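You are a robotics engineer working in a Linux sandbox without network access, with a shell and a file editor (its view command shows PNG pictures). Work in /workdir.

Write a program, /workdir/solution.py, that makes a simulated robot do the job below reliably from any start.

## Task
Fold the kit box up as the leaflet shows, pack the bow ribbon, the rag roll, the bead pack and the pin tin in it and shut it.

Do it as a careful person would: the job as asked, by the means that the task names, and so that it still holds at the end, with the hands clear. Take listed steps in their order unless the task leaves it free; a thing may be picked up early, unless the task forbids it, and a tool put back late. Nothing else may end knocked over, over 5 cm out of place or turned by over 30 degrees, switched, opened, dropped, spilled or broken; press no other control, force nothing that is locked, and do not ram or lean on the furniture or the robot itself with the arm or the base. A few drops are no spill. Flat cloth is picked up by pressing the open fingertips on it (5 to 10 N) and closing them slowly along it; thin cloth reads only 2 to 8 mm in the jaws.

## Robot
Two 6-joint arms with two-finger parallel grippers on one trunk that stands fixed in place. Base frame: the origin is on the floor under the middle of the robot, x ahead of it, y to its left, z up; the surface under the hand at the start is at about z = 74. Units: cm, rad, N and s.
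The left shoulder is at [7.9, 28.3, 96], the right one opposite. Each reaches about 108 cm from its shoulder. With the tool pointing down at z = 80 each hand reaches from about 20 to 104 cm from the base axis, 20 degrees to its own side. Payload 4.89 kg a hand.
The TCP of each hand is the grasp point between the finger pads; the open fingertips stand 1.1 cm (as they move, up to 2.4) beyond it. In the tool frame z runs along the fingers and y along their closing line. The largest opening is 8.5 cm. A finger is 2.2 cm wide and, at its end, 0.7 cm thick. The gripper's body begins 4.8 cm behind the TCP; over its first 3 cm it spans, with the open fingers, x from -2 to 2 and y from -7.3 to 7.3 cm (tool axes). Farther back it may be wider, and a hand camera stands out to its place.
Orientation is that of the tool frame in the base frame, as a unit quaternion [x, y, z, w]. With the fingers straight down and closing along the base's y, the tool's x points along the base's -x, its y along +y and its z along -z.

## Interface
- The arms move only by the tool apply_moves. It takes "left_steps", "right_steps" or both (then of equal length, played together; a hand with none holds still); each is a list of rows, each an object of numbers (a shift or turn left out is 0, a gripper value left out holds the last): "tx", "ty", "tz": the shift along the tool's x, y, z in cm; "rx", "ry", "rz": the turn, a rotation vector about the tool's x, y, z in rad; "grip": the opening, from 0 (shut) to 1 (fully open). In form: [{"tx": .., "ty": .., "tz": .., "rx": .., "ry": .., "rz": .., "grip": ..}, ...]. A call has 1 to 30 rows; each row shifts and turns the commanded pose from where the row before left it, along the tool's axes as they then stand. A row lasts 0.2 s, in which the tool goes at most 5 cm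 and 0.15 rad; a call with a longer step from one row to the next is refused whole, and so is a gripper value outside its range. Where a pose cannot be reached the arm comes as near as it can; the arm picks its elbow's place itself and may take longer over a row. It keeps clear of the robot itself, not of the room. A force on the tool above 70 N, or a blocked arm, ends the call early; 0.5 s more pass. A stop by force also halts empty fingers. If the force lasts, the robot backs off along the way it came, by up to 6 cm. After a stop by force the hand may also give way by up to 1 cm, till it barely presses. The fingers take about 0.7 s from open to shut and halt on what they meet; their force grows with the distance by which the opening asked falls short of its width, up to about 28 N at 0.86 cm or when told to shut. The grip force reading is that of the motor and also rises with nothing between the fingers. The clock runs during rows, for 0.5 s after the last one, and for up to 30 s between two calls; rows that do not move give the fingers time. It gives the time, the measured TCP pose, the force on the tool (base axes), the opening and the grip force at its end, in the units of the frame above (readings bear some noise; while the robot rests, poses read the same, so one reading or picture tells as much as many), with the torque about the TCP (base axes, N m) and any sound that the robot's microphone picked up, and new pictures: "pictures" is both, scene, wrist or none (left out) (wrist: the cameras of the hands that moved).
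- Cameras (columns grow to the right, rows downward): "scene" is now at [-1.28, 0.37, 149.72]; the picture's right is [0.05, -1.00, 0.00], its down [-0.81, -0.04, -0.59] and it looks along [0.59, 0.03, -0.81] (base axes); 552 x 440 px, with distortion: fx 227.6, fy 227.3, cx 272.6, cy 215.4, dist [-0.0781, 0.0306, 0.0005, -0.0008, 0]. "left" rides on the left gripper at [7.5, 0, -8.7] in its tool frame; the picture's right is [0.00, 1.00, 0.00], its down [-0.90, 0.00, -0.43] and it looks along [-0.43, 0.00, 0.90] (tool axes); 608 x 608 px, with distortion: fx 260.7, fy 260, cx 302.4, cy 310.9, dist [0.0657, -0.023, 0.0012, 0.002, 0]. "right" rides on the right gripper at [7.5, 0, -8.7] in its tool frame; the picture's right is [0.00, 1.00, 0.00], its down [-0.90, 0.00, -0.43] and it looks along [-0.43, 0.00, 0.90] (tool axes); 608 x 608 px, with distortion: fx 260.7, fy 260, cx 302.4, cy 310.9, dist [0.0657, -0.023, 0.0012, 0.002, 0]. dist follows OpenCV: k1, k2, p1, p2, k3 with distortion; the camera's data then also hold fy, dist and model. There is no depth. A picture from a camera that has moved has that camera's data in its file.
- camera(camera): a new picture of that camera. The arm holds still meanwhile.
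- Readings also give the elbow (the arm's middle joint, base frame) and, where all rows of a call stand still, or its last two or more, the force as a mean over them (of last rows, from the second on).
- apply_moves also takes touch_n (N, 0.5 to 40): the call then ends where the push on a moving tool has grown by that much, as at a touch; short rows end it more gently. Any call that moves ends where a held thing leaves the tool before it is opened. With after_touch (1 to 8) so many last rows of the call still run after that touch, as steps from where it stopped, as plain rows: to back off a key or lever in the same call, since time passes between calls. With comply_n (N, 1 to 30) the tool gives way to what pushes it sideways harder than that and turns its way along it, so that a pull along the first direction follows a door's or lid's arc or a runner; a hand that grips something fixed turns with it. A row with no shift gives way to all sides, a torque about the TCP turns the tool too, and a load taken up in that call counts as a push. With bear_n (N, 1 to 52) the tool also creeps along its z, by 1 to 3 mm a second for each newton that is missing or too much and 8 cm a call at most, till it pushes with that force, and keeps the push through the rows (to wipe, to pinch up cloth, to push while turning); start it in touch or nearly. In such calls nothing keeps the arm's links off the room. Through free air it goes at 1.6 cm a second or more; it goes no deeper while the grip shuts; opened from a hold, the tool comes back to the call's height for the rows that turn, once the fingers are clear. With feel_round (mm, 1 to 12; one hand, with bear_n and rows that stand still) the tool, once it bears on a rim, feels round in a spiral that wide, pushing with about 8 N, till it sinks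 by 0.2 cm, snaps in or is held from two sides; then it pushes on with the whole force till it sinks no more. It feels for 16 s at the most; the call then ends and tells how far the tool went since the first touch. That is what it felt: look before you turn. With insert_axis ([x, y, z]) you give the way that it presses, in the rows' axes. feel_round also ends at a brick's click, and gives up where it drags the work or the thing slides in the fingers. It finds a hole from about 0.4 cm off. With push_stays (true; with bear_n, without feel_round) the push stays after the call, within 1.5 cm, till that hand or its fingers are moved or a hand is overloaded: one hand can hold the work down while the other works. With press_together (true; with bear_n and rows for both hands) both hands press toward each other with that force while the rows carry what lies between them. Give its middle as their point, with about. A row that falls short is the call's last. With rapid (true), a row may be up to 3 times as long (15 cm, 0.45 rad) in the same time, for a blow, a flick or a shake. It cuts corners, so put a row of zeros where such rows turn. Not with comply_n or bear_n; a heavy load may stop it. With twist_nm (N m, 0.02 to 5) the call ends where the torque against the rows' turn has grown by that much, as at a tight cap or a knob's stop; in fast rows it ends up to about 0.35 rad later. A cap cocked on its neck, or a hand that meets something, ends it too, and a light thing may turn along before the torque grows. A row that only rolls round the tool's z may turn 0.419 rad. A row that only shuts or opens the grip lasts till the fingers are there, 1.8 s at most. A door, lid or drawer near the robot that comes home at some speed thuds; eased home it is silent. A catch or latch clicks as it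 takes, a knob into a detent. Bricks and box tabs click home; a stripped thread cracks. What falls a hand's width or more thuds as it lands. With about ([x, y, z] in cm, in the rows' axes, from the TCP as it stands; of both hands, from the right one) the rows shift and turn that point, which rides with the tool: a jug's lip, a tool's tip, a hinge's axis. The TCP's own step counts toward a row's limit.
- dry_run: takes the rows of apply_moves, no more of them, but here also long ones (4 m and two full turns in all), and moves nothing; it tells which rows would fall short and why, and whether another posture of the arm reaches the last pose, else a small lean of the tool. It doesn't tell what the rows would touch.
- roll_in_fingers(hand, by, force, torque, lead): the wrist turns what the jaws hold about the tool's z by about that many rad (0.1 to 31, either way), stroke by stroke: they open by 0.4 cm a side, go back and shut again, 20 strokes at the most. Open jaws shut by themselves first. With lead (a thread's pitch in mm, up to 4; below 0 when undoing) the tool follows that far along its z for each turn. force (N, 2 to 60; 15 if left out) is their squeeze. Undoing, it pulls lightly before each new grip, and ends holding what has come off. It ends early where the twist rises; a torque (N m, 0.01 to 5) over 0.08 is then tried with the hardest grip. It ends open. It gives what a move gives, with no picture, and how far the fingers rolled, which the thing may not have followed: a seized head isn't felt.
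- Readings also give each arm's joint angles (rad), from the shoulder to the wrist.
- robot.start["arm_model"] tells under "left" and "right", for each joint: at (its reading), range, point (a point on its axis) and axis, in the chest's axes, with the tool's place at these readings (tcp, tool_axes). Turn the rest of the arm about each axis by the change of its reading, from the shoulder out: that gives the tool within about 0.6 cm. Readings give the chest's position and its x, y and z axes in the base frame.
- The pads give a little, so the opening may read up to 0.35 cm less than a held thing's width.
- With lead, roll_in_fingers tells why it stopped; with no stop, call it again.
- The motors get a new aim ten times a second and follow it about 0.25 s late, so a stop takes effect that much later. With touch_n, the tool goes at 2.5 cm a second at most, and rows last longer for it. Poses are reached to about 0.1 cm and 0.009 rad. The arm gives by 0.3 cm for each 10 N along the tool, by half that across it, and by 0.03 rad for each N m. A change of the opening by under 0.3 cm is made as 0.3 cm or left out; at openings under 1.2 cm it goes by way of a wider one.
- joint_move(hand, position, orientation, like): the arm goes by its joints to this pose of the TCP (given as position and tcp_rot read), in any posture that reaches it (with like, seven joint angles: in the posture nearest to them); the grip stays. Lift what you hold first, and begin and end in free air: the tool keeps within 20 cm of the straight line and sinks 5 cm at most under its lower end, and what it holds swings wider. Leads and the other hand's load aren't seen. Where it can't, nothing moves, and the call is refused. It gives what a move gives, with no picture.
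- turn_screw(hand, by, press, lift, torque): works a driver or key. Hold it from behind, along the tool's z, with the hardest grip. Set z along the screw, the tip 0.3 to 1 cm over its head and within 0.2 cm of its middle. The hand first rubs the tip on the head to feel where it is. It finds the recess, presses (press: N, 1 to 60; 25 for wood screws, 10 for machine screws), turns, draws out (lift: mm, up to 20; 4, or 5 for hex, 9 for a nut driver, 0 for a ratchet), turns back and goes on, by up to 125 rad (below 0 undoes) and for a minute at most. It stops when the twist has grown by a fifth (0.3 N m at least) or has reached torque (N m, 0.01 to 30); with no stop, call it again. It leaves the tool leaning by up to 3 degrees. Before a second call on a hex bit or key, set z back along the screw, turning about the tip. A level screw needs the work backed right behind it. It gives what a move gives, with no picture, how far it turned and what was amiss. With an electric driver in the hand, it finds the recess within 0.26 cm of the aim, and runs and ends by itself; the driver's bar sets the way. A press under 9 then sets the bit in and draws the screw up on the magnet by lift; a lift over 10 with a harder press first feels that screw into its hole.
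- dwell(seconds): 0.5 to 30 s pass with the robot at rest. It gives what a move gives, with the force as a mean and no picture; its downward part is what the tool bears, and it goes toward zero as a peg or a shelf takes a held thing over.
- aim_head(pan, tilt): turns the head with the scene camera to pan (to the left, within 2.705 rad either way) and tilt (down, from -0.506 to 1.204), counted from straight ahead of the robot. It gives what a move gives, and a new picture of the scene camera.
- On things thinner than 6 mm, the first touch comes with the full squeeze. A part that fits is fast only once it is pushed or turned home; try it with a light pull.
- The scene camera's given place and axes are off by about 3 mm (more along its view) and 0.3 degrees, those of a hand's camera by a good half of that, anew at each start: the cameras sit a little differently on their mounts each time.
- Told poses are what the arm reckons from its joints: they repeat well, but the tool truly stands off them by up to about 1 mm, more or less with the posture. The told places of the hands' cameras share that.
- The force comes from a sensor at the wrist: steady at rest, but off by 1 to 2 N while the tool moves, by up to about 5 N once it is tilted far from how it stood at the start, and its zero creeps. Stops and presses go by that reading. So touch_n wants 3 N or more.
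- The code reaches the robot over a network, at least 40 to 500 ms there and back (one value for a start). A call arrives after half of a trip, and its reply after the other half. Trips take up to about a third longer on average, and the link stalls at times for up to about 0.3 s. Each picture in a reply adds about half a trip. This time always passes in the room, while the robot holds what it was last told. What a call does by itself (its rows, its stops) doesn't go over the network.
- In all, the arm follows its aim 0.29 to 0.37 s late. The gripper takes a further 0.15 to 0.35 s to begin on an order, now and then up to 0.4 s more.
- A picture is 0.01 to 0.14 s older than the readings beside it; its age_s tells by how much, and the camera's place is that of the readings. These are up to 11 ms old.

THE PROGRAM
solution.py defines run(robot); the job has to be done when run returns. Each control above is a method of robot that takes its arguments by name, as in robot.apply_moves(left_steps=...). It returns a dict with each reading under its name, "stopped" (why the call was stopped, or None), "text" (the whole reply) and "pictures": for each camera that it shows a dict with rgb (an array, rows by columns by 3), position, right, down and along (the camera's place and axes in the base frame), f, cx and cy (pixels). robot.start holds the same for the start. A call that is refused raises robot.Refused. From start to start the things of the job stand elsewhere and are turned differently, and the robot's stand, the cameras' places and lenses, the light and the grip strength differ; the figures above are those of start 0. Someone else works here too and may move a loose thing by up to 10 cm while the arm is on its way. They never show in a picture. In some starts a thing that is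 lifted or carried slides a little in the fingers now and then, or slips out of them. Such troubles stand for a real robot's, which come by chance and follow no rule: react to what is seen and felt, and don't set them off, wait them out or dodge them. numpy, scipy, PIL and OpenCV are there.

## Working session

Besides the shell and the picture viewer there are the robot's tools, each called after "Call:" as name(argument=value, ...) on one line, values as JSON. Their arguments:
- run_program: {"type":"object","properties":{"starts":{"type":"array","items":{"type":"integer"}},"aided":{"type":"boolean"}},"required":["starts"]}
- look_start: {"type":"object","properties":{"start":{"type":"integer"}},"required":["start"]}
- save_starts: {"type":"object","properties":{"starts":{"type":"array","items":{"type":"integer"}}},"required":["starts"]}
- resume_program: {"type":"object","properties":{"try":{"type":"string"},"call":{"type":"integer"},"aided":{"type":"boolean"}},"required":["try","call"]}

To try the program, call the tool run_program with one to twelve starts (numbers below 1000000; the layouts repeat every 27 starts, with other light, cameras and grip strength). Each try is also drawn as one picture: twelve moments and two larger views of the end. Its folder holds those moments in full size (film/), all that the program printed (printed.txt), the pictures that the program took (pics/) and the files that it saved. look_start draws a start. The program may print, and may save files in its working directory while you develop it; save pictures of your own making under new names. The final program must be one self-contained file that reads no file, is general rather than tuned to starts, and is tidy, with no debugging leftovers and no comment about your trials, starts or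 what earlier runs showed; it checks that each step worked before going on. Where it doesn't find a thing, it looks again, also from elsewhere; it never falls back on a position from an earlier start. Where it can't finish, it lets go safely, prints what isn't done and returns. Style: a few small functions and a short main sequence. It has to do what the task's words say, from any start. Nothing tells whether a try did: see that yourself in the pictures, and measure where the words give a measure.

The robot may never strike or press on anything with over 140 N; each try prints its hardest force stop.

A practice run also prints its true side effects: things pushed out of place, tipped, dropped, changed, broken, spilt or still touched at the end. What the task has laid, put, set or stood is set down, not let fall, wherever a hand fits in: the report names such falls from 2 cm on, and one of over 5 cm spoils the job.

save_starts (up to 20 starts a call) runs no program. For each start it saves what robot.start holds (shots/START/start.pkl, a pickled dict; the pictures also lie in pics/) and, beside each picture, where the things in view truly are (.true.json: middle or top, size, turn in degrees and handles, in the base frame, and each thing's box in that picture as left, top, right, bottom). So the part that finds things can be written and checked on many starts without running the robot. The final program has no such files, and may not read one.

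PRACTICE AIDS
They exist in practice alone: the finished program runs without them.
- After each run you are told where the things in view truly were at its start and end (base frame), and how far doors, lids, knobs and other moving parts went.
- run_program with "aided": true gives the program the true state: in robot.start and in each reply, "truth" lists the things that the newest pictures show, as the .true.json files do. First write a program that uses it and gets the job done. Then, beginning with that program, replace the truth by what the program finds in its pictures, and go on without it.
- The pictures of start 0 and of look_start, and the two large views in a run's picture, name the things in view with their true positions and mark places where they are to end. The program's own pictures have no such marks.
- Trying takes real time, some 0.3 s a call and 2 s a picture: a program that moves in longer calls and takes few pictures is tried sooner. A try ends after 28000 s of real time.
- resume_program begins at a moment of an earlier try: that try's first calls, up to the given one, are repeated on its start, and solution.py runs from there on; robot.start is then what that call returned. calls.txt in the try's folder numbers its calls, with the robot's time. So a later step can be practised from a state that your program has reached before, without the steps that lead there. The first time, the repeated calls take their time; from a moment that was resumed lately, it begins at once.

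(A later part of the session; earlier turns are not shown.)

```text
truly, at the end (base frame, cm): kit box middle [43.7, -46.1, 74.1], turned 166.0 degrees; bow ribbon middle [39.2, -49.8, 75.5], turned 13.0 degrees; kit box inside top [43.7, -46.3, 74.3], turned 166.0 degrees; rag roll middle [46.5, -51.0, 75.6], turned -49.0 degrees; bead pack middle [41.1, -42.0, 75.5], turned -105.0 degrees; pin tin middle [48.1, -43.8, 75.4], turned -48.0 degrees; kit box lid flap middle [37.6, -70.3, 90.7], turned to 50.4 degrees (shut 90.0, open 0.0); kit box left lid wing middle [48.5, -66.4, 83.4], turned to 92.5 degrees (shut 90.0, open 0.0); kit box lid middle [38.9, -65.4, 81.8], turned to 39.7 degrees (shut 90.0, open 0.0); kit box right lid wing middle [29.8, -61.7, 83.4], turned to 90.3 degrees (shut 90.0, open 0.0); kit box left back ear middle [48.6, -56.5, 76.8], turned to 88.9 degrees (shut 90.0, open 0.0); kit box back wall middle [40.8, -57.6, 74.6], turned to 10.8 degrees (shut 90.0, open 0.0); kit box right back ear middle [34.5, -53.0, 76.8], turned to 89.3 degrees (shut 90.0, open 0.0); kit box left side middle [53.6, -48.6, 76.8], turned to 89.4 degrees (shut 90.0, open 0.0); box leaflet middle [71.5, -65.3, 87.3], turned -106.0 degrees; kit box wall top middle [45.9, -37.6, 79.5], turned to 89.8 degrees (shut 90.0, open 0.0)
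truly, parts that move: kit box left side turns from 90 (shut) to 0 (open) degrees: 0 at the start, 0 to 146.9 on the way, 89.4 at the end; kit box front wall turns from 90 (shut) to 0 (open) degrees: -0 at the start, -3.3 to 90.8 on the way, 89.5 at the end; kit box left front ear turns from 90 (shut) to 0 (open) degrees: -0 at the start, -25.9 to 156.4 on the way, 89.6 at the end; kit box wall top turns from 90 (shut) to 0 (open) degrees: -0 at the start, -0.9 to 92.1 on the way, 89.8 at the end; kit box back wall turns from 90 (shut) to 0 (open) degrees: -0 at the start, -2.8 to 90.5 on the way, 10.8 at the end; kit box left back ear turns from 90 (shut) to 0 (open) degrees: 0 at the start, -26.3 to 156.8 on the way, 88.9 at the end; kit box inner wall turns from 90 (shut) to 0 (open) degrees: -0 at the start, -1.1 to 109.6 on the way, 89.4 at the end; kit box right side turns from 90 (shut) to 0 (open) degrees: 0 at the start, 0 to 146.7 on the way, 89.8 at the end
Stopped because the box is not to be seen as it should be. Not done: shut the lid

start 36: the program ran to its end; ended at 1633 s after 451 calls; force stops 2, the hardest at 81 N; side effects: none; picture: runs/088_start36/film.png
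truly, at the start (base frame, cm): kit box middle [33.5, -54.4, 74.1], turned -174.0 degrees; bow ribbon middle [27.2, -20.2, 76.1], turned -92.0 degrees; kit box inside top [33.5, -54.6, 74.3], turned -174.0 degrees; rag roll middle [35.7, -20.6, 76.2], turned -92.0 degrees; bead pack middle [43.9, -20.9, 76.1], turned -92.0 degrees; pin tin middle [52.2, -21.3, 76.0], turned -92.0 degrees; kit box front wall middle [32.4, -42.7, 74.1], turned to -0.0 degrees (shut 90.0, open 0.0); kit box wall top middle [32.1, -39.7, 74.1], turned to -0.0 degrees (shut 90.0, open 0.0); kit box inner wall middle [31.8, -36.8, 74.1], turned to -0.0 degrees (shut 90.0, open 0.0); kit box left side middle [46.3, -53.2, 74.1], turned to 0.0 degrees (shut 90.0, open 0.0); kit box left front ear middle [45.1, -41.5, 74.1], turned to -0.0 degrees (shut 90.0, open 0.0); kit box right side middle [20.8, -55.7, 74.1], turned to 0.0 degrees (shut 90.0, open 0.0); kit box right front ear middle [19.6, -44.0, 74.1], turned to -0.0 degrees (shut 90.0, open 0.0); kit box back wall middle [34.7, -66.2, 74.1], turned to -0.0 degrees (shut 90.0, open 0.0); kit box left back ear middle [47.4, -64.9, 74.1], turned to 0.0 degrees (shut 90.0, open 0.0); kit box right back ear middle [21.9, -67.4, 74.1], turned to 0.0 degrees (shut 90.0, open 0.0)
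truly, at the end (base frame, cm): kit box middle [45.4, -82.2, 74.2], turned 176.0 degrees; bow ribbon middle [27.2, -20.2, 76.1], turned -92.0 degrees; kit box inside top [45.4, -82.4, 74.3], turned 176.0 degrees; rag roll middle [35.7, -20.6, 76.2], turned -92.0 degrees; bead pack middle [43.9, -20.9, 76.1], turned -92.0 degrees; pin tin middle [52.2, -21.3, 76.0], turned -92.0 degrees; kit box inner wall middle [46.1, -70.8, 81.2], turned to 37.1 degrees (shut 90.0, open 0.0); kit box wall top middle [46.2, -69.6, 78.6], turned to 30.0 degrees (shut 90.0, open 0.0); kit box front wall middle [46.0, -71.4, 76.2], turned to 50.3 degrees (shut 90.0, open 0.0); kit box right front ear middle [38.6, -73.1, 76.9], turned to 93.6 degrees (shut 90.0, open 0.0); kit box left front ear middle [53.2, -74.0, 76.9], turned to 92.2 degrees (shut 90.0, open 0.0); kit box right side middle [35.1, -81.6, 76.8], turned to 87.3 degrees (shut 90.0, open 0.0); kit box left side middle [55.6, -82.9, 76.8], turned to 88.3 degrees (shut 90.0, open 0.0); box leaflet middle [74.1, -44.0, 87.3], turned -76.0 degrees; kit box right back ear middle [37.5, -90.5, 76.9], turned to 91.0 degrees (shut 90.0, open 0.0); kit box left back ear middle [52.1, -91.6, 76.9], turned to 88.7 degrees (shut 90.0, open 0.0)
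truly, parts that move: kit box front wall turns from 90 (shut) to 0 (open) degrees: -0 at the start, -3.9 to 90.6 on the way, 50.3 at the end; kit box wall top turns from 90 (shut) to 0 (open) degrees: -0 at the start, -0.5 to 78.6 on the way, 30 at the end; kit box inner wall turns from 90 (shut) to 0 (open) degrees: -0 at the start, -0.8 to 115.8 on the way, 37.1 at the end; kit box left side turns from 90 (shut) to 0 (open) degrees: 0 at the start, 0 to 146.9 on the way, 88.3 at the end; kit box left front ear turns from 90 (shut) to 0 (open) degrees: -0 at the start, -25.9 to 156.6 on the way, 92.2 at the end; kit box right side turns from 90 (shut) to 0 (open) degrees: 0 at the start, 0 to 146.1 on the way, 87.3 at the end; kit box right front ear turns from 90 (shut) to 0 (open) degrees: -0 at the start, -23.7 to 158.8 on the way, 93.6 at the end; kit box back wall turns from 90 (shut) to 0 (open) degrees: -0 at the start, -2.8 to 2.7 on the way, -0.1 at the end
Stopped because there is no room for the hands. Not done: roll the front wall in, raise the left wing, raise the right wing, bend the flap, raise the back wall, pack the goods, shut the lid

start 43: the program ran to its end; ended at 2359 s after 617 calls; force stops 0; side effects: none; picture: runs/088_start43/film.png
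truly, at the start (base frame, cm): kit box middle [33.7, -49.9, 74.1], turned 176.0 degrees; bow ribbon middle [26.2, -22.7, 76.1], turned -94.0 degrees; kit box inside top [33.6, -50.0, 74.3], turned 176.0 degrees; rag roll middle [34.6, -23.2, 76.2], turned -94.0 degrees; bead pack middle [42.8, -23.8, 76.1], turned -94.0 degrees; pin tin middle [51.1, -24.3, 76.0], turned -94.0 degrees; kit box left side middle [46.5, -50.7, 74.1], turned to 0.0 degrees (shut 90.0, open 0.0); kit box left back ear middle [45.7, -62.4, 74.1], turned to 0.0 degrees (shut 90.0, open 0.0); kit box left front ear middle [47.2, -38.9, 74.1], turned to -0.0 degrees (shut 90.0, open 0.0); box leaflet middle [74.5, -46.6, 87.3], turned -91.0 degrees; kit box back wall middle [32.9, -61.7, 74.1], turned to -0.0 degrees (shut 90.0, open 0.0); kit box left lid wing middle [44.0, -74.0, 74.1], turned to 0.0 degrees (shut 90.0, open 0.0); kit box front wall middle [34.4, -38.1, 74.1], turned to -0.0 degrees (shut 90.0, open 0.0); kit box wall top middle [34.6, -35.1, 74.1], turned to -0.0 degrees (shut 90.0, open 0.0); kit box lid middle [32.2, -73.0, 74.1], turned to 0.0 degrees (shut 90.0, open 0.0); kit box inner wall middle [34.7, -32.1, 74.1], turned to -0.0 degrees (shut 90.0, open 0.0)
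truly, at the end (base frame, cm): kit box middle [42.3, -45.5, 74.1], turned -174.0 degrees; kit box inside top [42.3, -45.7, 74.3], turned -174.0 degrees; kit box back wall middle [43.3, -54.7, 76.8], turned to 87.7 degrees (shut 90.0, open 0.0); kit box lid middle [42.4, -46.2, 79.3], turned to 93.3 degrees (shut 90.0, open 0.0); kit box left lid wing middle [51.8, -44.9, 77.2], turned to 95.1 degrees (shut 90.0, open 0.0); kit box left side middle [52.4, -44.4, 76.8], turned to 90.5 degrees (shut 90.0, open 0.0); kit box right lid wing middle [32.9, -47.0, 77.2], turned to 95.4 degrees (shut 90.0, open 0.0); kit box right side middle [32.2, -46.7, 76.8], turned to 90.4 degrees (shut 90.0, open 0.0); kit box wall top middle [41.3, -36.7, 79.5], turned to 90.5 degrees (shut 90.0, open 0.0); kit box lid flap middle [41.4, -37.6, 76.9], turned to 86.4 degrees (shut 90.0, open 0.0); kit box inner wall middle [41.3, -37.1, 76.8], turned to 88.8 degrees (shut 90.0, open 0.0); kit box front wall middle [41.3, -36.4, 76.8], turned to 89.5 degrees (shut 90.0, open 0.0); box leaflet middle [74.5, -46.6, 87.3], turned -91.0 degrees
truly, parts that move: kit box left side turns from 90 (shut) to 0 (open) degrees: 0 at the start, 0 to 146.5 on the way, 90.5 at the end; kit box left back ear turns from 90 (shut) to 0 (open) degrees: 0 at the start, -25.1 to 156.8 on the way, 91.5 at the end; kit box left front ear turns from 90 (shut) to 0 (open) degrees: -0 at the start, -24.8 to 156.7 on the way, 89.6 at the end; kit box back wall turns from 90 (shut) to 0 (open) degrees: -0 at the start, -2.6 to 90.5 on the way, 87.7 at the end; kit box left lid wing turns from 90 (shut) to 0 (open) degrees: 0 at the start, 0 to 169.9 on the way, 95.1 at the end; kit box front wall turns from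 90 (shut) to 0 (open) degrees: -0 at the start, -4.3 to 91.2 on the way, 89.5 at the end; kit box wall top turns from 90 (shut) to 0 (open) degrees: -0 at the start, -0.6 to 96.4 on the way, 90.5 at the end; kit box lid turns from 90 (shut) to 0 (open) degrees: 0 at the start, -1 to 93.3 on the way, 93.3 at the end

start 45: the program ran to its end; ended at 2032 s after 605 calls; force stops 1, the hardest at 70 N; side effects: none; picture: runs/088_start45/film.png
truly, at the start (base frame, cm): kit box middle [39.3, -65.2, 74.1], turned 172.0 degrees; bow ribbon middle [54.9, -22.9, 76.1], turned 114.0 degrees; kit box inside top [39.3, -65.3, 74.3], turned 172.0 degrees; rag roll middle [47.1, -26.4, 76.2], turned 114.0 degrees; bead pack middle [39.6, -29.7, 76.1], turned 114.0 degrees; pin tin middle [32.1, -33.1, 76.0], turned 114.0 degrees; kit box front wall middle [41.0, -53.5, 74.1], turned to -0.0 degrees (shut 90.0, open 0.0); kit box wall top middle [41.5, -50.5, 74.1], turned to -0.0 degrees (shut 90.0, open 0.0); kit box left front ear middle [53.7, -55.4, 74.1], turned to -0.0 degrees (shut 90.0, open 0.0); kit box inner wall middle [41.9, -47.6, 74.1], turned to -0.0 degrees (shut 90.0, open 0.0); kit box left side middle [52.0, -67.0, 74.1], turned to 0.0 degrees (shut 90.0, open 0.0); kit box right front ear middle [28.4, -51.7, 74.1], turned to -0.0 degrees (shut 90.0, open 0.0); box leaflet middle [70.4, -69.1, 87.3], turned -104.0 degrees; kit box right side middle [26.6, -63.3, 74.1], turned to 0.0 degrees (shut 90.0, open 0.0); kit box back wall middle [37.6, -76.9, 74.1], turned to -0.0 degrees (shut 90.0, open 0.0); kit box left back ear middle [50.3, -78.7, 74.1], turned to 0.0 degrees (shut 90.0, open 0.0)
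truly, at the end (base frame, cm): kit box middle [43.3, -48.6, 74.1], turned -179.0 degrees; kit box inside top [43.3, -48.7, 74.3], turned -179.0 degrees; kit box lid middle [43.3, -49.3, 79.7], turned to 91.0 degrees (shut 90.0, open 0.0); kit box back wall middle [43.5, -57.8, 76.8], turned to 87.6 degrees (shut 90.0, open 0.0); kit box left back ear middle [50.7, -57.2, 76.8], turned to 90.6 degrees (shut 90.0, open 0.0); kit box left lid wing middle [52.9, -48.7, 77.6], turned to 92.5 degrees (shut 90.0, open 0.0); kit box left side middle [53.5, -48.4, 76.8], turned to 89.2 degrees (shut 90.0, open 0.0); kit box right lid wing middle [33.7, -49.1, 77.6], turned to 92.8 degrees (shut 90.0, open 0.0); kit box wall top middle [43.1, -39.7, 79.5], turned to 89.5 degrees (shut 90.0, open 0.0); kit box right side middle [33.1, -48.8, 76.8], turned to 89.9 degrees (shut 90.0, open 0.0); box leaflet middle [70.4, -69.1, 87.3], turned -104.0 degrees; kit box lid flap middle [43.1, -40.5, 77.7], turned to 88.5 degrees (shut 90.0, open 0.0); kit box inner wall middle [43.1, -40.1, 76.9], turned to 89.7 degrees (shut 90.0, open 0.0); kit box front wall middle [43.1, -39.4, 76.8], turned to 89.5 degrees (shut 90.0, open 0.0)
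truly, parts that move: kit box front wall turns from 90 (shut) to 0 (open) degrees: -0 at the start, -4 to 90.6 on the way, 89.5 at the end; kit box wall top turns from 90 (shut) to 0 (open) degrees: -0 at the start, -0.5 to 94 on the way, 89.5 at the end; kit box left front ear turns from 90 (shut) to 0 (open) degrees: -0 at the start, -22.1 to 157 on the way, 89.6 at the end; kit box inner wall turns from 90 (shut) to 0 (open) degrees: -0 at the start, -0 to 109.2 on the way, 89.7 at the end; kit box left side turns from 90 (shut) to 0 (open) degrees: 0 at the start, 0 to 145.6 on the way, 89.2 at the end; kit box right front ear turns from 90 (shut) to 0 (open) degrees: -0 at the start, -26.8 to 157.3 on the way, 89.6 at the end; kit box right side turns from 90 (shut) to 0 (open) degrees: 0 at the start, 0 to 147.1 on the way, 89.9 at the end; kit box back wall turns from 90 (shut) to 0 (open) degrees: -0 at the start, -2.7 to 90.5 on the way, 87.6 at the end

start 46: the program ran to its end; ended at 2428 s after 690 calls; force stops 0; side effects: none; picture: runs/088_start46/film.png
truly, at the start (base frame, cm): kit box middle [82.1, -25.6, 74.1], turned -148.0 degrees; bow ribbon middle [71.1, 25.4, 76.1], turned 168.0 degrees; kit box inside top [82.2, -25.8, 74.3], turned -148.0 degrees; rag roll middle [69.3, 17.1, 76.2], turned 168.0 degrees; bead pack middle [67.6, 9.1, 76.1], turned 168.0 degrees; pin tin middle [65.8, 1.0, 76.0], turned 168.0 degrees; kit box right front ear middle [65.0, -22.5, 74.1], turned to -0.0 degrees (shut 90.0, open 0.0); kit box right side middle [71.2, -32.5, 74.1], turned to -0.0 degrees (shut 90.0, open 0.0); kit box wall top middle [74.2, -13.1, 74.1], turned to -0.0 degrees (shut 90.0, open 0.0); kit box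 inner wall middle [72.6, -10.6, 74.1], turned to -0.0 degrees (shut 90.0, open 0.0); kit box front wall middle [75.8, -15.6, 74.1], turned to -0.0 degrees (shut 90.0, open 0.0); goods board middle [68.4, 13.2, 74.4], turned 168.0 degrees; kit box right back ear middle [77.5, -42.4, 74.1], turned to 0.0 degrees (shut 90.0, open 0.0); kit box left front ear middle [86.7, -8.9, 74.1], turned to -0.0 degrees (shut 90.0, open 0.0); kit box back wall middle [88.4, -35.6, 74.1], turned to -0.0 degrees (shut 90.0, open 0.0); kit box left side middle [92.9, -18.8, 74.1], turned to 0.0 degrees (shut 90.0, open 0.0)
truly, at the end (base frame, cm): kit box middle [83.2, -3.6, 74.1], turned 151.0 degrees; bow ribbon middle [78.5, -4.6, 75.5], turned 161.0 degrees; kit box inside top [83.1, -3.8, 74.3], turned 151.0 degrees; rag roll middle [84.2, -8.4, 75.6], turned 174.0 degrees; bead pack middle [82.0, 1.6, 75.5], turned -119.0 degrees; pin tin middle [88.7, -2.4, 75.4], turned 167.0 degrees
truly, parts that move: kit box right front ear turns from 90 (shut) to 0 (open) degrees: -0 at the start, -23.2 to 157.9 on the way, 89.6 at the end; kit box right side turns from 90 (shut) to 0 (open) degrees: -0 at the start, -0 to 146 on the way, 91.3 at the end; kit box wall top turns from 90 (shut) to 0 (open) degrees: -0 at the start, -0.4 to 96.6 on the way, 87.9 at the end; kit box inner wall turns from 90 (shut) to 0 (open) degrees: -0 at the start, -0 to 109.1 on the way, 91.4 at the end; kit box front wall turns from 90 (shut) to 0 (open) degrees: -0 at the start, -4.6 to 91.2 on the way, 89.5 at the end; kit box right back ear turns from 90 (shut) to 0 (open) degrees: 0 at the start, -23.5 to 171.6 on the way, 102.7 at the end; kit box left front ear turns from 90 (shut) to 0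 (open) degrees: -0 at the start, -27.8 to 157.4 on the way, 89.6 at the end; kit box back wall turns from 90 (shut) to 0 (open) degrees: -0 at the start, -2.7 to 90.5 on the way, 40.4 at the end
Stopped because the box is not to be seen as it should be. Not done: shut the lid

start 47: the program ran to its end; ended at 2141 s after 586 calls; force stops 0; side effects: none; picture: runs/088_start47/film.png
truly, at the start (base frame, cm): kit box middle [34.0, -62.3, 74.1], turned -179.0 degrees; bow ribbon middle [28.1, -29.8, 76.1], turned -59.0 degrees; kit box inside top [34.0, -62.4, 74.3], turned -179.0 degrees; rag roll middle [35.4, -25.4, 76.2], turned -59.0 degrees; bead pack middle [42.4, -21.1, 76.1], turned -59.0 degrees; pin tin middle [49.4, -16.7, 76.0], turned -59.0 degrees; kit box left front ear middle [46.6, -50.2, 74.1], turned to -0.0 degrees (shut 90.0, open 0.0); kit box front wall middle [33.8, -50.4, 74.1], turned to -0.0 degrees (shut 90.0, open 0.0); kit box left side middle [46.8, -62.0, 74.1], turned to 0.0 degrees (shut 90.0, open 0.0); kit box wall top middle [33.7, -47.4, 74.1], turned to -0.0 degrees (shut 90.0, open 0.0); kit box inner wall middle [33.6, -44.5, 74.1], turned to -0.0 degrees (shut 90.0, open 0.0); goods board middle [38.8, -23.3, 74.4], turned -59.0 degrees; kit box left back ear middle [47.1, -73.7, 74.1], turned to 0.0 degrees (shut 90.0, open 0.0); box leaflet middle [67.6, -68.3, 87.3], turned -87.0 degrees; kit box right front ear middle [21.0, -50.8, 74.1], turned to -0.0 degrees (shut 90.0, open 0.0); kit box back wall middle [34.3, -74.1, 74.1], turned to -0.0 degrees (shut 90.0, open 0.0)
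truly, at the end (base frame, cm): kit box middle [38.4, -50.9, 74.1], turned -177.0 degrees; kit box lid middle [38.4, -51.8, 81.2], turned to 81.7 degrees (shut 90.0, open 0.0); kit box left lid wing middle [48.0, -50.6, 79.2], turned to 92.5 degrees (shut 90.0, open 0.0); kit box left back ear middle [46.0, -59.4, 76.8], turned to 89.4 degrees (shut 90.0, open 0.0); kit box back wall middle [38.8, -60.2, 76.8], turned to 86.7 degrees (shut 90.0, open 0.0); kit box left side middle [48.5, -50.4, 76.8], turned to 89.9 degrees (shut 90.0, open 0.0); kit box lid flap middle [38.0, -43.0, 80.8], turned to 92.2 degrees (shut 90.0, open 0.0); box leaflet middle [67.6, -68.3, 87.3], turned -87.0 degrees; kit box right lid wing middle [28.8, -51.5, 79.2], turned to 91.8 degrees (shut 90.0, open 0.0); kit box wall top middle [38.0, -42.0, 79.5], turned to 88.7 degrees (shut 90.0, open 0.0); kit box inner wall middle [38.0, -42.4, 76.9], turned to 90.5 degrees (shut 90.0, open 0.0); kit box right side middle [28.2, -51.4, 76.8], turned to 89.1 degrees (shut 90.0, open 0.0); kit box front wall middle [37.9, -41.7, 76.8], turned to 89.5 degrees (shut 90.0, open 0.0)
truly, parts that move: kit box left front ear turns from 90 (shut) to 0 (open) degrees: -0 at the start, -24.1 to 157.5 on the way, 89.6 at the end; kit box front wall turns from 90 (shut) to 0 (open) degrees: -0 at the start, -2.8 to 90.6 on the way, 89.5 at the end; kit box left side turns from 90 (shut) to 0 (open) degrees: 0 at the start, 0 to 146.3 on the way, 89.9 at the end; kit box wall top turns from 90 (shut) to 0 (open) degrees: -0 at the start, -0.6 to 89.3 on the way, 88.7 at the end; kit box inner wall turns from 90 (shut) to 0 (open) degrees: -0 at the start, -0 to 111.3 on the way, 90.5 at the end; kit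 box left back ear turns from 90 (shut) to 0 (open) degrees: 0 at the start, -24.4 to 156.6 on the way, 89.4 at the end; kit box right front ear turns from 90 (shut) to 0 (open) degrees: -0 at the start, -16.2 to 157 on the way, 89.6 at the end; kit box back wall turns from 90 (shut) to 0 (open) degrees: -0 at the start, -1.7 to 90.5 on the way, 86.7 at the end
Stopped because there is no room for the hands. Not done: shut the lid

start 48: the program ran to its end; ended at 1809 s after 515 calls; force stops 0; side effects: none; picture: runs/088_start48/film.png
truly, at the start (base frame, cm): kit box middle [45.4, -60.4, 74.1], turned -157.0 degrees; bow ribbon middle [34.6, -24.9, 76.1], turned -74.0 degrees; kit box inside top [45.5, -60.6, 74.3], turned -157.0 degrees; rag roll middle [42.8, -22.5, 76.2], turned -74.0 degrees; bead pack middle [50.7, -20.2, 76.1], turned -74.0 degrees; pin tin middle [58.6, -17.9, 76.0], turned -74.0 degrees; goods board middle [46.6, -21.4, 74.4], turned -74.0 degrees; kit box back wall middle [50.1, -71.3, 74.1], turned to -0.0 degrees (shut 90.0, open 0.0); kit box right side middle [33.6, -65.5, 74.1], turned to 0.0 degrees (shut 90.0, open 0.0); kit box right back ear middle [38.3, -76.3, 74.1], turned to 0.0 degrees (shut 90.0, open 0.0); kit box front wall middle [40.7, -49.6, 74.1], turned to -0.0 degrees (shut 90.0, open 0.0); kit box left side middle [57.2, -55.4, 74.1], turned to 0.0 degrees (shut 90.0, open 0.0); kit box right front ear middle [29.0, -54.7, 74.1], turned to -0.0 degrees (shut 90.0, open 0.0); kit box left back ear middle [61.8, -66.2, 74.1], turned to 0.0 degrees (shut 90.0, open 0.0); kit box wall top middle [39.5, -46.8, 74.1], turned to -0.0 degrees (shut 90.0, open 0.0); kit box lid middle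 [54.5, -81.7, 74.1], turned to 0.0 degrees (shut 90.0, open 0.0)
truly, at the end (base frame, cm): kit box middle [49.4, -42.0, 74.1], turned 168.0 degrees; kit box inside top [49.3, -42.1, 74.3], turned 168.0 degrees; kit box back wall middle [47.5, -51.0, 76.8], turned to 87.7 degrees (shut 90.0, open 0.0); kit box left back ear middle [54.7, -52.1, 76.8], turned to 89.5 degrees (shut 90.0, open 0.0); kit box lid middle [49.2, -42.7, 79.2], turned to 93.7 degrees (shut 90.0, open 0.0); kit box left lid wing middle [58.7, -44.3, 77.2], turned to 91.6 degrees (shut 90.0, open 0.0); kit box right lid wing middle [39.9, -40.4, 77.2], turned to 92.9 degrees (shut 90.0, open 0.0); kit box left side middle [59.3, -44.0, 76.8], turned to 90.5 degrees (shut 90.0, open 0.0); kit box right side middle [39.4, -39.9, 76.8], turned to 90.2 degrees (shut 90.0, open 0.0); kit box wall top middle [51.2, -33.3, 79.4], turned to 90.7 degrees (shut 90.0, open 0.0); kit box lid flap middle [51.0, -34.1, 76.8], turned to 86.1 degrees (shut 90.0, open 0.0); kit box inner wall middle [51.1, -33.7, 76.8], turned to 88.5 degrees (shut 90.0, open 0.0); kit box front wall middle [51.2, -33.0, 76.8], turned to 89.5 degrees (shut 90.0, open 0.0); box leaflet middle [79.3, -48.5, 87.3], turned -85.0 degrees
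truly, parts that move: kit box back wall turns from 90 (shut) to 0 (open) degrees: -0 at the start, -1.5 to 90.5 on the way, 87.7 at the end; kit box right side turns from 90 (shut) to 0 (open) degrees: 0 at the start, 0 to 144.2 on the way, 90.2 at the end; kit box right back ear turns from 90 (shut) to 0 (open) degrees: 0 at the start, -19 to 157 on the way, 91.8 at the end; kit box front wall turns from 90 (shut) to 0 (open) degrees: -0 at the start, -2.9 to 90.5 on the way, 89.5 at the end; kit box left side turns from 90 (shut) to 0 (open) degrees: 0 at the start, 0 to 146.8 on the way, 90.5 at the end; kit box right front ear turns from 90 (shut) to 0 (open) degrees: -0 at the start, -18.7 to 155.5 on the way, 89.6 at the end; kit box left back ear turns from 90 (shut) to 0 (open) degrees: 0 at the start, -26 to 157.1 on the way, 89.5 at the end; kit box wall top turns from 90 (shut) to 0 (open) degrees: -0 at the start, -0.5 to 95.7 on the way, 90.7 at the end

start 49: the program ran to its end; ended at 2663 s after 796 calls; force stops 0; side effects: none; picture: runs/088_start49/film.png
truly, at the start (base frame, cm): kit box middle [76.8, -3.7, 74.1], turned -175.0 degrees; bow ribbon middle [51.2, 10.3, 76.1], turned -32.0 degrees; kit box inside top [76.8, -3.8, 74.3], turned -175.0 degrees; rag roll middle [55.7, 17.5, 76.2], turned -32.0 degrees; bead pack middle [60.1, 24.4, 76.1], turned -32.0 degrees; pin tin middle [64.6, 31.4, 76.0], turned -32.0 degrees; kit box right side middle [64.0, -4.7, 74.1], turned to 0.0 degrees (shut 90.0, open 0.0); kit box right back ear middle [65.0, -16.5, 74.1], turned to 0.0 degrees (shut 90.0, open 0.0); kit box right front ear middle [63.1, 7.0, 74.1], turned to 0.0 degrees (shut 90.0, open 0.0); kit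 box right lid wing middle [67.0, -28.0, 74.1], turned to 0.0 degrees (shut 90.0, open 0.0); goods board middle [57.9, 20.9, 74.4], turned -32.0 degrees; kit box back wall middle [77.8, -15.5, 74.1], turned to -0.0 degrees (shut 90.0, open 0.0); kit box front wall middle [75.8, 8.1, 74.1], turned to -0.0 degrees (shut 90.0, open 0.0); kit box wall top middle [75.6, 11.1, 74.1], turned to -0.0 degrees (shut 90.0, open 0.0); kit box lid middle [78.7, -26.7, 74.1], turned to 0.0 degrees (shut 90.0, open 0.0); kit box inner wall middle [75.3, 14.0, 74.1], turned to 0.0 degrees (shut 90.0, open 0.0)
truly, at the end (base frame, cm): 
truly, parts that move: kit box right side turns from 90 (shut) to 0 (open) degrees: 0 at the start, 0 to 146.2 on the way, 90.2 at the end; kit box right back ear turns from 90 (shut) to 0 (open) degrees: 0 at the start, -24.3 to 157 on the way, 89.5 at the end; kit box right front ear turns from 90 (shut) to 0 (open) degrees: 0 at the start, -24 to 157.3 on the way, 89.6 at the end; kit box right lid wing turns from 90 (shut) to 0 (open) degrees: 0 at the start, 0 to 167.6 on the way, 92.5 at the end; kit box back wall turns from 90 (shut) to 0 (open) degrees: -0 at the start, -1.8 to 90.5 on the way, 87.7 at the end; kit box front wall turns from 90 (shut) to 0 (open) degrees: -0 at the start, -3 to 90.6 on the way, 89.5 at the end; kit box wall top turns from 90 (shut) to 0 (open) degrees: -0 at the start, -0.4 to 90.9 on the way, 88.6 at the end; kit box lid turns from 90 (shut) to 0 (open) degrees: 0 at the start, -1 to 93.5 on the way, 93.5 at the end

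start 52: the program ran to its end; ended at 2024 s after 596 calls; force stops 0; side effects: none; picture: runs/088_start52/film.png
truly, at the start (base frame, cm): kit box middle [36.0, -54.9, 74.1], turned 158.0 degrees; bow ribbon middle [31.3, -20.6, 76.1], turned -93.0 degrees; kit box inside top [36.0, -55.1, 74.3], turned 158.0 degrees; rag roll middle [39.8, -21.1, 76.2], turned -93.0 degrees; bead pack middle [48.0, -21.6, 76.1], turned -93.0 degrees; pin tin middle [56.3, -22.1, 76.0], turned -93.0 degrees; kit box left side middle [47.9, -59.8, 74.1], turned to 0.0 degrees (shut 90.0, open 0.0); kit box left back ear middle [43.4, -70.7, 74.1], turned to 0.0 degrees (shut 90.0, open 0.0); kit box left front ear middle [52.3, -48.9, 74.1], turned to -0.0 degrees (shut 90.0, open 0.0); box leaflet middle [74.0, -64.3, 87.3], turned -90.0 degrees; kit box back wall middle [31.5, -65.9, 74.1], turned to -0.0 degrees (shut 90.0, open 0.0); kit box front wall middle [40.5, -44.0, 74.1], turned to -0.0 degrees (shut 90.0, open 0.0); goods board middle [43.8, -21.4, 74.4], turned -93.0 degrees; kit box wall top middle [41.6, -41.2, 74.1], turned to -0.0 degrees (shut 90.0, open 0.0); kit box left lid wing middle [38.0, -81.1, 74.1], turned to 0.0 degrees (shut 90.0, open 0.0); kit box inner wall middle [42.7, -38.5, 74.1], turned to -0.0 degrees (shut 90.0, open 0.0)
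truly, at the end (base frame, cm): kit box middle [43.6, -48.8, 74.1], turned -180.0 degrees; kit box inside top [43.6, -49.0, 74.3], turned -180.0 degrees; kit box lid middle [43.6, -49.4, 79.1], turned to 93.2 degrees (shut 90.0, open 0.0); kit box back wall middle [43.7, -58.0, 76.8], turned to 89.0 degrees (shut 90.0, open 0.0); kit box left back ear middle [50.9, -57.3, 76.8], turned to 94.6 degrees (shut 90.0, open 0.0); kit box left lid wing middle [53.3, -49.1, 77.0], turned to 90.6 degrees (shut 90.0, open 0.0); kit box left side middle [53.8, -48.7, 76.8], turned to 89.7 degrees (shut 90.0, open 0.0); kit box right lid wing middle [34.0, -49.2, 77.0], turned to 92.7 degrees (shut 90.0, open 0.0); kit box right side middle [33.4, -48.9, 76.8], turned to 89.6 degrees (shut 90.0, open 0.0); kit box lid flap middle [43.5, -40.4, 76.6], turned to 77.5 degrees (shut 90.0, open 0.0); kit box left front ear middle [50.8, -39.5, 76.8], turned to 82.0 degrees (shut 90.0, open 0.0); kit box inner wall middle [43.5, -35.8, 78.7], turned to 60.7 degrees (shut 90.0, open 0.0); box leaflet middle [74.7, -64.5, 87.3], turned -91.0 degrees; kit box right front ear middle [36.3, -39.6, 76.8], turned to 81.8 degrees (shut 90.0, open 0.0); kit box front wall middle [43.5, -37.1, 75.0], turned to 19.6 degrees (shut 90.0, open 0.0); kit box wall top middle [43.5, -34.5, 76.2], turned to 42.3 degrees (shut 90.0, open 0.0)
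truly, parts that move: kit box left side turns from 90 (shut) to 0 (open) degrees: 0 at the start, 0 to 142.3 on the way, 89.7 at the end; kit box left back ear turns from 90 (shut) to 0 (open) degrees: 0 at the start, -13.4 to 156.8 on the way, 94.6 at the end; kit box left front ear turns from 90 (shut) to 0 (open) degrees: -0 at the start, -13.2 to 157.1 on the way, 82 at the end; kit box back wall turns from 90 (shut) to 0 (open) degrees: -0 at the start, -2.7 to 91.1 on the way, 89 at the end; kit box front wall turns from 90 (shut) to 0 (open) degrees: -0 at the start, -4.2 to 91 on the way, 19.6 at the end; kit box wall top turns from 90 (shut) to 0 (open) degrees: -0 at the start, -0.5 to 80.5 on the way, 42.3 at the end; kit box left lid wing turns from 90 (shut) to 0 (open) degrees: 0 at the start, 0 to 163.5 on the way, 90.6 at the end; kit box inner wall turns from 90 (shut) to 0 (open) degrees: -0 at the start, -0 to 109.6 on the way, 60.7 at the end
```

```bash
cd /workdir; for s in 31 36; do echo == $s; awk '/tip_over/{f=1} f' runs/088_start$s/log.txt | cut -c1-200 | head -60; done
```

```text
== 31
[854] tip_over right room 1.6 cost 0.0
[906]        fr=47 moved -0.3 -0.1 -0.0 s 0.66 
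[912] roll_in right room 2.5 cost 0.0
[1002]        fr=30 to=24 in=24 lbe=93 moved -0.2 4.6 0.4 s 0.37 0.66 || fr:30/26 to:24/48 in:24/4
[1023] tip_over right room 2.5 cost 0.0
[1075]        fr=52 moved -0.4 -0.1 -0.2 s 0.66 || to:25/47 in:25/4
      failed: there is no room for the hands ['bring', 'approach', 'approach']
[1075] END persist ['there is no room for the hands'] fr=52 to=25 in=25 ls=85 lfe=90 lbe=93 rs=88 rfe=93 rbe=90 cpu 81
[1114]         moved -0.0 -0.0 0.1 s 0.64 || to:25/47 in:25/4
      failed: there is no room for the hands ['bring', 'approach', 'approach']
[1114] END persist ['there is no room for the hands'] fr=53 to=25 in=25 ls=85 lfe=90 lbe=93 rs=89 rfe=93 rbe=88 cpu 103
[1152]         moved -0.0 -0.0 -0.0 s 0.65 || to:24/47 in:25/4
      failed: there is no room for the hands ['bring', 'approach', 'approach']
[1152] END run ['there is no room for the hands'] fr=53 to=24 in=25 ls=85 lfe=91 lbe=93 rs=89 rfe=93 rbe=88 cpu 125
== 36
[896] tip_over right room 1.6 cost 0.0
[949]        fr=50 moved 0.1 -0.0 1.0 s 0.68 
[955] roll_in right room 2.5 cost 0.0
[1023]        fr=51 to=47 in=48 lfe=90 rbe=90 moved -0.7 -1.2 -0.5 s 0.68 || to:47/32 in:48/63 rfe:92/88
[1031] roll_in right room 2.5 cost 0.0
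[1076]    ! force right roll_in 1277 [13.8  6.3 64.2] gap 4.0
[1077]    ! right roll_in 1279 stopped in row 3 (right hand): the force on the tool passed its limit at 81 N (the readings are from after the stop); the commanded pose is now the measured one [ 0.2 -0
[1097]        fr=45 to=50 in=52 rfe=84 moved -0.1 8.6 0.8 s 0.31 0.70 || to:50/41 in:52/63 lfe:90/86
[1116] roll_in right room 2.5 cost 0.0
[1158]    ! force right roll_in 1277 [ 8.   4.5 44.2] gap 4.2
[1160]    ! force right roll_in 1277 [14.5  4.6 62.9] gap 4.0
[1162]    ! right roll_in 1279 stopped in row 3 (right hand): the force on the tool passed its limit at 80 N (the readings are from after the stop); the commanded pose is now the measured one [ 0.2 -0
[1182]        fr=45 to=52 in=53 rfe=90 rbe=87 moved -0.6 8.3 1.9 s 0.32 0.68 || to:52/41 in:53/63 rbe:87/91
      failed: the inner wall does not lock ['roll_in', 'persist', 'run']
[1182] END persist ['the inner wall does not lock'] fr=45 to=52 in=53 ls=87 lfe=90 lbe=90 rs=89 rfe=90 rbe=87 cpu 119
[1212]        rbe=90 moved -0.1 0.0 -0.1 s 0.69 || to:51/41 in:53/63
[1219] roll_in right room 2.5 cost 0.0
[1285]        fr=44 to=53 in=53 rfe=92 moved 0.0 8.5 -0.2 s 0.31 0.68 || to:53/41 in:53/63
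[1302] roll_in right room 2.5 cost 0.0
[1366]        fr=17 to=44 in=45 moved 0.1 -1.7 0.2 s 0.68 || to:44/38 in:45/51
[1375] tip_over right room 2.5 cost 0.0
[1427]        fr=37 moved 0.0 -0.0 -0.0 s 0.59 || fr:37/51 to:43/30
[1432] roll_in right room 1.5 cost 0.0
[1524]        fr=30 to=38 in=37 lfe=96 lbe=84 rfe=99 rbe=85 moved 0.0 2.5 -0.1 s 0.64 || in:37/41 lbe:84/89 rfe:99/94 rbe:85/91
      failed: the inner wall does not lock ['roll_in', 'persist', 'run']
[1524] END persist ['the inner wall does not lock'] fr=30 to=38 in=37 ls=88 lfe=96 lbe=84 rs=88 rfe=99 rbe=85 cpu 144
[1546]        lbe=88 rbe=89 moved 0.0 0.2 0.1 s 0.66 || in:37/41 rfe:98/94
[1552] tip_over right room 2.5 cost 0.0
[1602]        fr=50 lfe=93 rfe=96 moved 0.0 -0.0 0.1 s 0.61 || to:37/30
      failed: there is no room for the hands ['bring', 'approach', 'approach']
[1602] END run ['there is no room for the hands'] fr=50 to=37 in=37 ls=88 lfe=93 lbe=89 rs=88 rfe=96 rbe=89 cpu 167
```

```bash
cd /workdir && for s in 34 46 47; do echo == $s; awk '/raise_lid/{f=1} f' runs/088_start$s/log.txt | cut -c1-200 | head -56; done
```

```text
== 34
[1690] raise_lid right room 2.5 cost 0.5
[1716]        ba=34 li=16 fl=65 moved 0.3 -0.3 1.2 s 0.78 || fl:65/70
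[1734] raise_lid right room 2.5 cost 0.5
[1760]        ba=35 li=19 moved 0.1 0.1 0.7 s 0.79 || fl:65/70
[1760] slide [ 4. -8. 12.]
[1801]        rbe=88 moved -0.1 0.1 -0.4 s 0.79 || fl:65/70
[1801]    short by [-0.1  0.1] 0
[1816] shut_lid left room 1.5 cost 0.0
[1818]    ! force left push_lid 1375 [-0.  -1.7  0.2] gap 0.0
[1824]    ! force right push_lid 1376 [0.7 0.1 0.7] gap 7.0
[1826]    ! force left push_lid 1377 [-0.  -1.8 -0.2] gap 5.1
[1828]    ! force right push_lid 1378 [-0.6  0.1  2.2] gap 7.0
[1828]        rbe=90 moved -0.1 -0.7 -0.3 s 0.57 || li:58/53
[1831]    ! force left tuck_in 1386 [ 0.2 -3.1  2.7] gap 5.3
[1834]    ! force right tuck_in 1387 [ 2.6  6.6 24.1] gap 7.5
[1838]    ! force left tuck_in 1388 [  2.4 -12.7  10. ] gap 6.0
[1841]    ! left tuck_in 1389 stopped in row 12 (left hand): the force on the tool changed by as much as was asked; the commanded pose now lies on the row's line, as far along as the tool got [ 0.9 -2
[1844]    ! force right tuck_in 1392 [-0.4 -0.2 -0.4] gap 7.0
[1863]        ba=58 li=32 fl=76 lw=89 moved -0.4 4.3 -0.1 s 0.53 0.69 || ba:58/49 li:32/46 fl:76/41
[1863] slide [ 0. -4.  0.]
[1929]        NO FIT moved 0.0 0.0 0.0 s 0.26 0.50 || ba:58/17 li:32/59 fl:76/50 OFF [-2.9  0.8 11.9]
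[1946]        NO FIT moved 0.0 0.0 0.0 s 0.31 0.56 || ba:58/17 li:32/40 fl:76/50 OFF [-3.   0.7 10.9]
[1968]        NO FIT moved 0.0 0.0 0.0 s 0.31 0.55 || ba:58/17 li:32/40 fl:76/50 OFF [-3.   0.7 10.9]
[1996]        NO FIT moved 0.0 0.0 0.0 s 0.31 0.55 || ba:58/17 li:32/40 fl:76/50 OFF [-3.   0.7 10.9]
      failed: the box is not to be seen as it should be ['look', 'slide', 'slide']
[1996] END persist ['the box is not to be seen as it should be'] fr=90 to=90 in=90 ba=58 li=32 fl=76 ls=90 lw=89 lfe=90 lbe=87 rs=90 rw=91 rfe=90 rbe=90 cpu 166
[2035]        NO FIT moved 0.0 0.0 0.0 s 0.27 0.50 || ba:58/14 li:32/41 fl:76/55 OFF [-3.   0.7 11. ]
[2051]        NO FIT moved 0.0 0.0 0.0 s 0.31 0.55 || ba:58/14 li:32/40 fl:76/50 OFF [-3.   0.7 11. ]
[2072]        NO FIT moved 0.0 0.0 0.0 s 0.31 0.55 || ba:58/14 li:32/40 fl:76/50 OFF [-3.   0.7 11. ]
[2100]        NO FIT moved 0.0 0.0 0.0 s 0.31 0.55 || ba:58/14 li:32/40 fl:76/50 OFF [-3.   0.7 11. ]
      failed: the box is not to be seen as it should be ['look', 'persist', 'run']
[2100] END persist ['the box is not to be seen as it should be'] fr=90 to=90 in=90 ba=58 li=32 fl=76 ls=90 lw=89 lfe=90 lbe=87 rs=90 rw=91 rfe=90 rbe=90 cpu 217
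[2139]        NO FIT moved 0.0 0.0 0.0 s 0.26 0.49 || ba:58/11 li:32/41 fl:76/60 OFF [-3.   0.7 11.1]
[2155]        NO FIT moved 0.0 0.0 0.0 s 0.29 0.55 || ba:58/11 li:32/40 fl:76/50 OFF [-3.   0.7 11.2]
[2175]        NO FIT moved 0.0 0.0 0.0 s 0.30 0.55 || ba:58/11 li:32/40 fl:76/50 OFF [-3.   0.7 11.2]
[2204]        NO FIT moved 0.0 0.0 0.0 s 0.29 0.55 || ba:58/11 li:32/40 fl:76/50 OFF [-3.   0.7 11.2]
      failed: the box is not to be seen as it should be ['look', 'persist', 'run']
[2204] END run ['the box is not to be seen as it should be'] fr=90 to=90 in=90 ba=58 li=32 fl=76 ls=90 lw=89 lfe=90 lbe=87 rs=90 rw=91 rfe=90 rbe=90 cpu 266
== 46
[1866] raise_lid right room 2.5 cost 0.5
[1885]        ba=41 li=17 moved -0.4 0.3 -1.4 s 0.79 
[1885] slide [ 8. -4. 18.]
[1918]         moved -0.1 -1.3 -0.1 s 0.68 
[1918]    short by [ 0.2 -1.3] 0
[1929] shut_lid left room 1.9 cost 0.0
[1931]    ! force left push_lid 1375 [-0.6 -2.4  1.1] gap 0.0
[1936]    ! force right push_lid 1376 [ 0.2 -0.3  0.7] gap 7.0
[1938]    ! force left push_lid 1377 [-0.5 -1.8  0.4] gap 5.2
[1940]    ! force right push_lid 1378 [1.  0.3 0.8] gap 7.0
[1940]        NO FIT moved 0.0 0.0 0.0 s 0.47 0.47 || li:58/54 OFF [ 0.   0.7 -0.3]
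[1948]    ! force left tuck_in 1386 [-0.4 -3.2  3.5] gap 5.5
[1950]    ! force right tuck_in 1387 [ 0.1 -0.4 -0.6] gap 7.0
[1954]    ! force left tuck_in 1388 [  2.1 -11.2  14.3] gap 5.3
[1957]    ! left tuck_in 1389 stopped in row 12 (left hand): the force on the tool changed by as much as was asked; the commanded pose now lies on the row's line, as far along as the tool got [-0.2 -2
[1958]    ! force right tuck_in 1392 [-0.  -0.5 -0.6] gap 7.0
[1982]        ba=47 li=38 fl=71 lw=91 moved 0.1 0.5 0.2 s 0.76 
[1999] shut_lid left room 1.9 cost 0.0
[2001]    ! force left push_lid 1375 [-1.1 -2.4  1.7] gap 0.0
[2006]    ! force right push_lid 1376 [-0.7  2.3  9.6] gap 7.2
[2009]    ! force left push_lid 1377 [-0.9 -2.1  0.8] gap 5.2
[2011]    ! force right push_lid 1378 [ 0.8  1.3 13.5] gap 7.2
[2011]        NO FIT moved 0.0 0.0 0.0 s 0.47 0.47 || ba:90/84 li:58/66 lbe:90/94 rbe:89/93 OFF [0.  0.3 0.1]
[2020]    ! force left tuck_in 1386 [-1.2 -2.3  1.1] gap 5.2
[2022]    ! force right tuck_in 1387 [-0.1 -0.6 -0.4] gap 7.0
[2026]    ! force left tuck_in 1388 [-1.8 -3.5  2.2] gap 4.3
[2029]    ! left tuck_in 1389 stopped in row 15 (left hand): the force on the tool changed by as much as was asked; the commanded pose now lies on the row's line, as far along as the tool got [-0.9 -2
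[2031]    ! force right tuck_in 1392 [ 0.4 -1.4 -0.9] gap 7.0
[2055]        ba=46 li=44 fl=71 lbe=87 moved -0.1 0.8 0.1 s 0.74 
[2073] shut_lid left room 1.4 cost 0.0
[2075]    ! force left push_lid 1375 [-0.5 -2.2  0.7] gap 0.0
[2080]    ! force right push_lid 1376 [-0.1 -0.4  0.6] gap 6.7
[2082]    ! force left push_lid 1377 [-0.5 -2.   0.3] gap 5.2
[2085]    ! force right push_lid 1378 [ 0.8 -0.3  0. ] gap 7.0
[2085]        li=60 lbe=90 moved 0.0 0.0 0.1 s 0.62 || ba:89/84 li:60/66
[2089]    ! force left tuck_in 1386 [-0.5 -2.2  1.2] gap 5.5
[2091]    ! force right tuck_in 1387 [ 0.5 -0.5 -0.8] gap 7.0
[2094]    ! force left tuck_in 1388 [-1.3 -3.   1.6] gap 4.3
[2098]    ! left tuck_in 1389 stopped in row 15 (left hand): the force on the tool changed by as much as was asked; the commanded pose now lies on the row's line, as far along as the tool got [-0.8 -2
[2100]    ! force right tuck_in 1392 [ 0.5 -0.8 -0.7] gap 7.0
[2124]        ba=47 li=44 fl=71 lbe=87 rbe=87 moved -0.1 0.7 -0.2 s 0.76 
      failed: the lid does not stay shut ['shut_lid', 'persist', 'run']
[2124] END persist ['the lid does not stay shut'] fr=90 to=90 in=90 ba=47 li=44 fl=71 ls=90 lw=92 lfe=90 lbe=87 rs=90 rw=92 rfe=90 rbe=87 cpu 173
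[2158]         moved -0.0 0.0 -0.2 s 0.72 
[2175] shut_lid left room 0.8 cost 0.0
[2177]    ! force left push_lid 1375 [-0.4 -2.2  1.1] gap 0.0
[2181]    ! force right push_lid 1376 [ 0.4 -1.   0.4] gap 7.0
[2183]    ! force left push_lid 1377 [-0.3 -2.1  0.2] gap 5.2
[2185]    ! force right push_lid 1378 [ 0.1 -0.5 -0.3] gap 7.0
[2185]        NO FIT moved 0.0 0.0 0.0 s 0.41 0.41 || ba:90/54 li:58/101 lw:93/104 lbe:88/171 rw:92/104 rbe:88/172 OFF [ 0.  -1.1  1.6]
[2185]    glance says moved [ 0.2 -1.1]
[2211]        ba=53 li=85 fl=70 moved -0.1 1.0 -1.6 s 0.77 || lw:93/101 rw:92/101 rbe:88/167
[2211] slide [-2.  0. 24.]
[2237]    glance says moved [-0.3 -1.2]
[2248]        NO FIT moved 0.0 0.0 0.0 s 0.47 0.47 || ba:53/39 li:85/62 rbe:88/103 OFF [-0.6 -0.4 -1.7]
[2256]        NO FIT moved 0.0 0.0 0.0 s 0.50 0.50 || ba:53/39 li:85/62 rbe:88/103 OFF [-0.6 -0.4 -1.7]
== 47
[1888] raise_lid right room 2.5 cost 0.4
[1917]        ba=36 li=16 lbe=92 moved 0.4 -0.1 0.9 s 0.79 
[1917] slide [ 0. -4. -6.]
[1957]         moved 0.0 -0.0 0.1 s 0.78 
[1957]    short by [ 0. -0.] -0
[1973] shut_lid left room 1.9 cost 0.0
[1975]    ! force left push_lid 1375 [-0.2  1.9  1. ] gap 0.0
[1981]    ! force right push_lid 1376 [-1.1  0.9  1.4] gap 7.0
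[1982]    ! force left push_lid 1377 [-0.2  1.1  0.7] gap 5.2
[1985]    ! force right push_lid 1378 [-0.9 -0.9  1.9] gap 7.0
[1985]         moved -0.1 -0.5 -0.7 s 0.59 
[1988]    ! force left tuck_in 1386 [-0.2  0.8  2. ] gap 5.2
[1991]    ! force right tuck_in 1387 [-0.5  1.1 -0.2] gap 7.0
[1994]    ! force left tuck_in 1388 [-0.1 -1.1  2.9] gap 4.4
[1998]    ! left tuck_in 1389 stopped in row 15 (left hand): the force on the tool changed by as much as was asked; the commanded pose now lies on the row's line, as far along as the tool got [0.4 1. 
[2000]    ! force right tuck_in 1392 [-0.8 -0.6 -0.3] gap 7.0
[2033]        ba=97 li=72 fl=90 moved -0.2 1.5 -0.3 s 0.72 || ba:97/87 li:72/82 OFF [ 0.  1. -0.]
      failed: there is no room for the hands ['bring', 'approach', 'approach']
[2033] END persist ['there is no room for the hands'] fr=90 to=90 in=90 ba=97 li=72 fl=90 ls=90 lw=91 lfe=90 lbe=92 rs=90 rw=92 rfe=90 rbe=92 cpu 133
[2078]        fl=92 moved -0.0 -0.1 0.1 s 0.64 || ba:97/87 li:71/82 OFF [-0.  1.  0.]
      failed: there is no room for the hands ['bring', 'approach', 'approach']
[2078] END persist ['there is no room for the hands'] fr=90 to=90 in=90 ba=97 li=71 fl=92 ls=90 lw=91 lfe=90 lbe=92 rs=90 rw=92 rfe=90 rbe=92 cpu 153
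[2114]        lbe=87 moved -0.0 -0.0 -0.0 s 0.66 || ba:98/87 li:71/82 OFF [-0.   0.9  0. ]
      failed: there is no room for the hands ['bring', 'approach', 'approach']
[2114] END run ['there is no room for the hands'] fr=90 to=90 in=90 ba=98 li=71 fl=94 ls=90 lw=91 lfe=90 lbe=87 rs=90 rw=92 rfe=90 rbe=93 cpu 172
```

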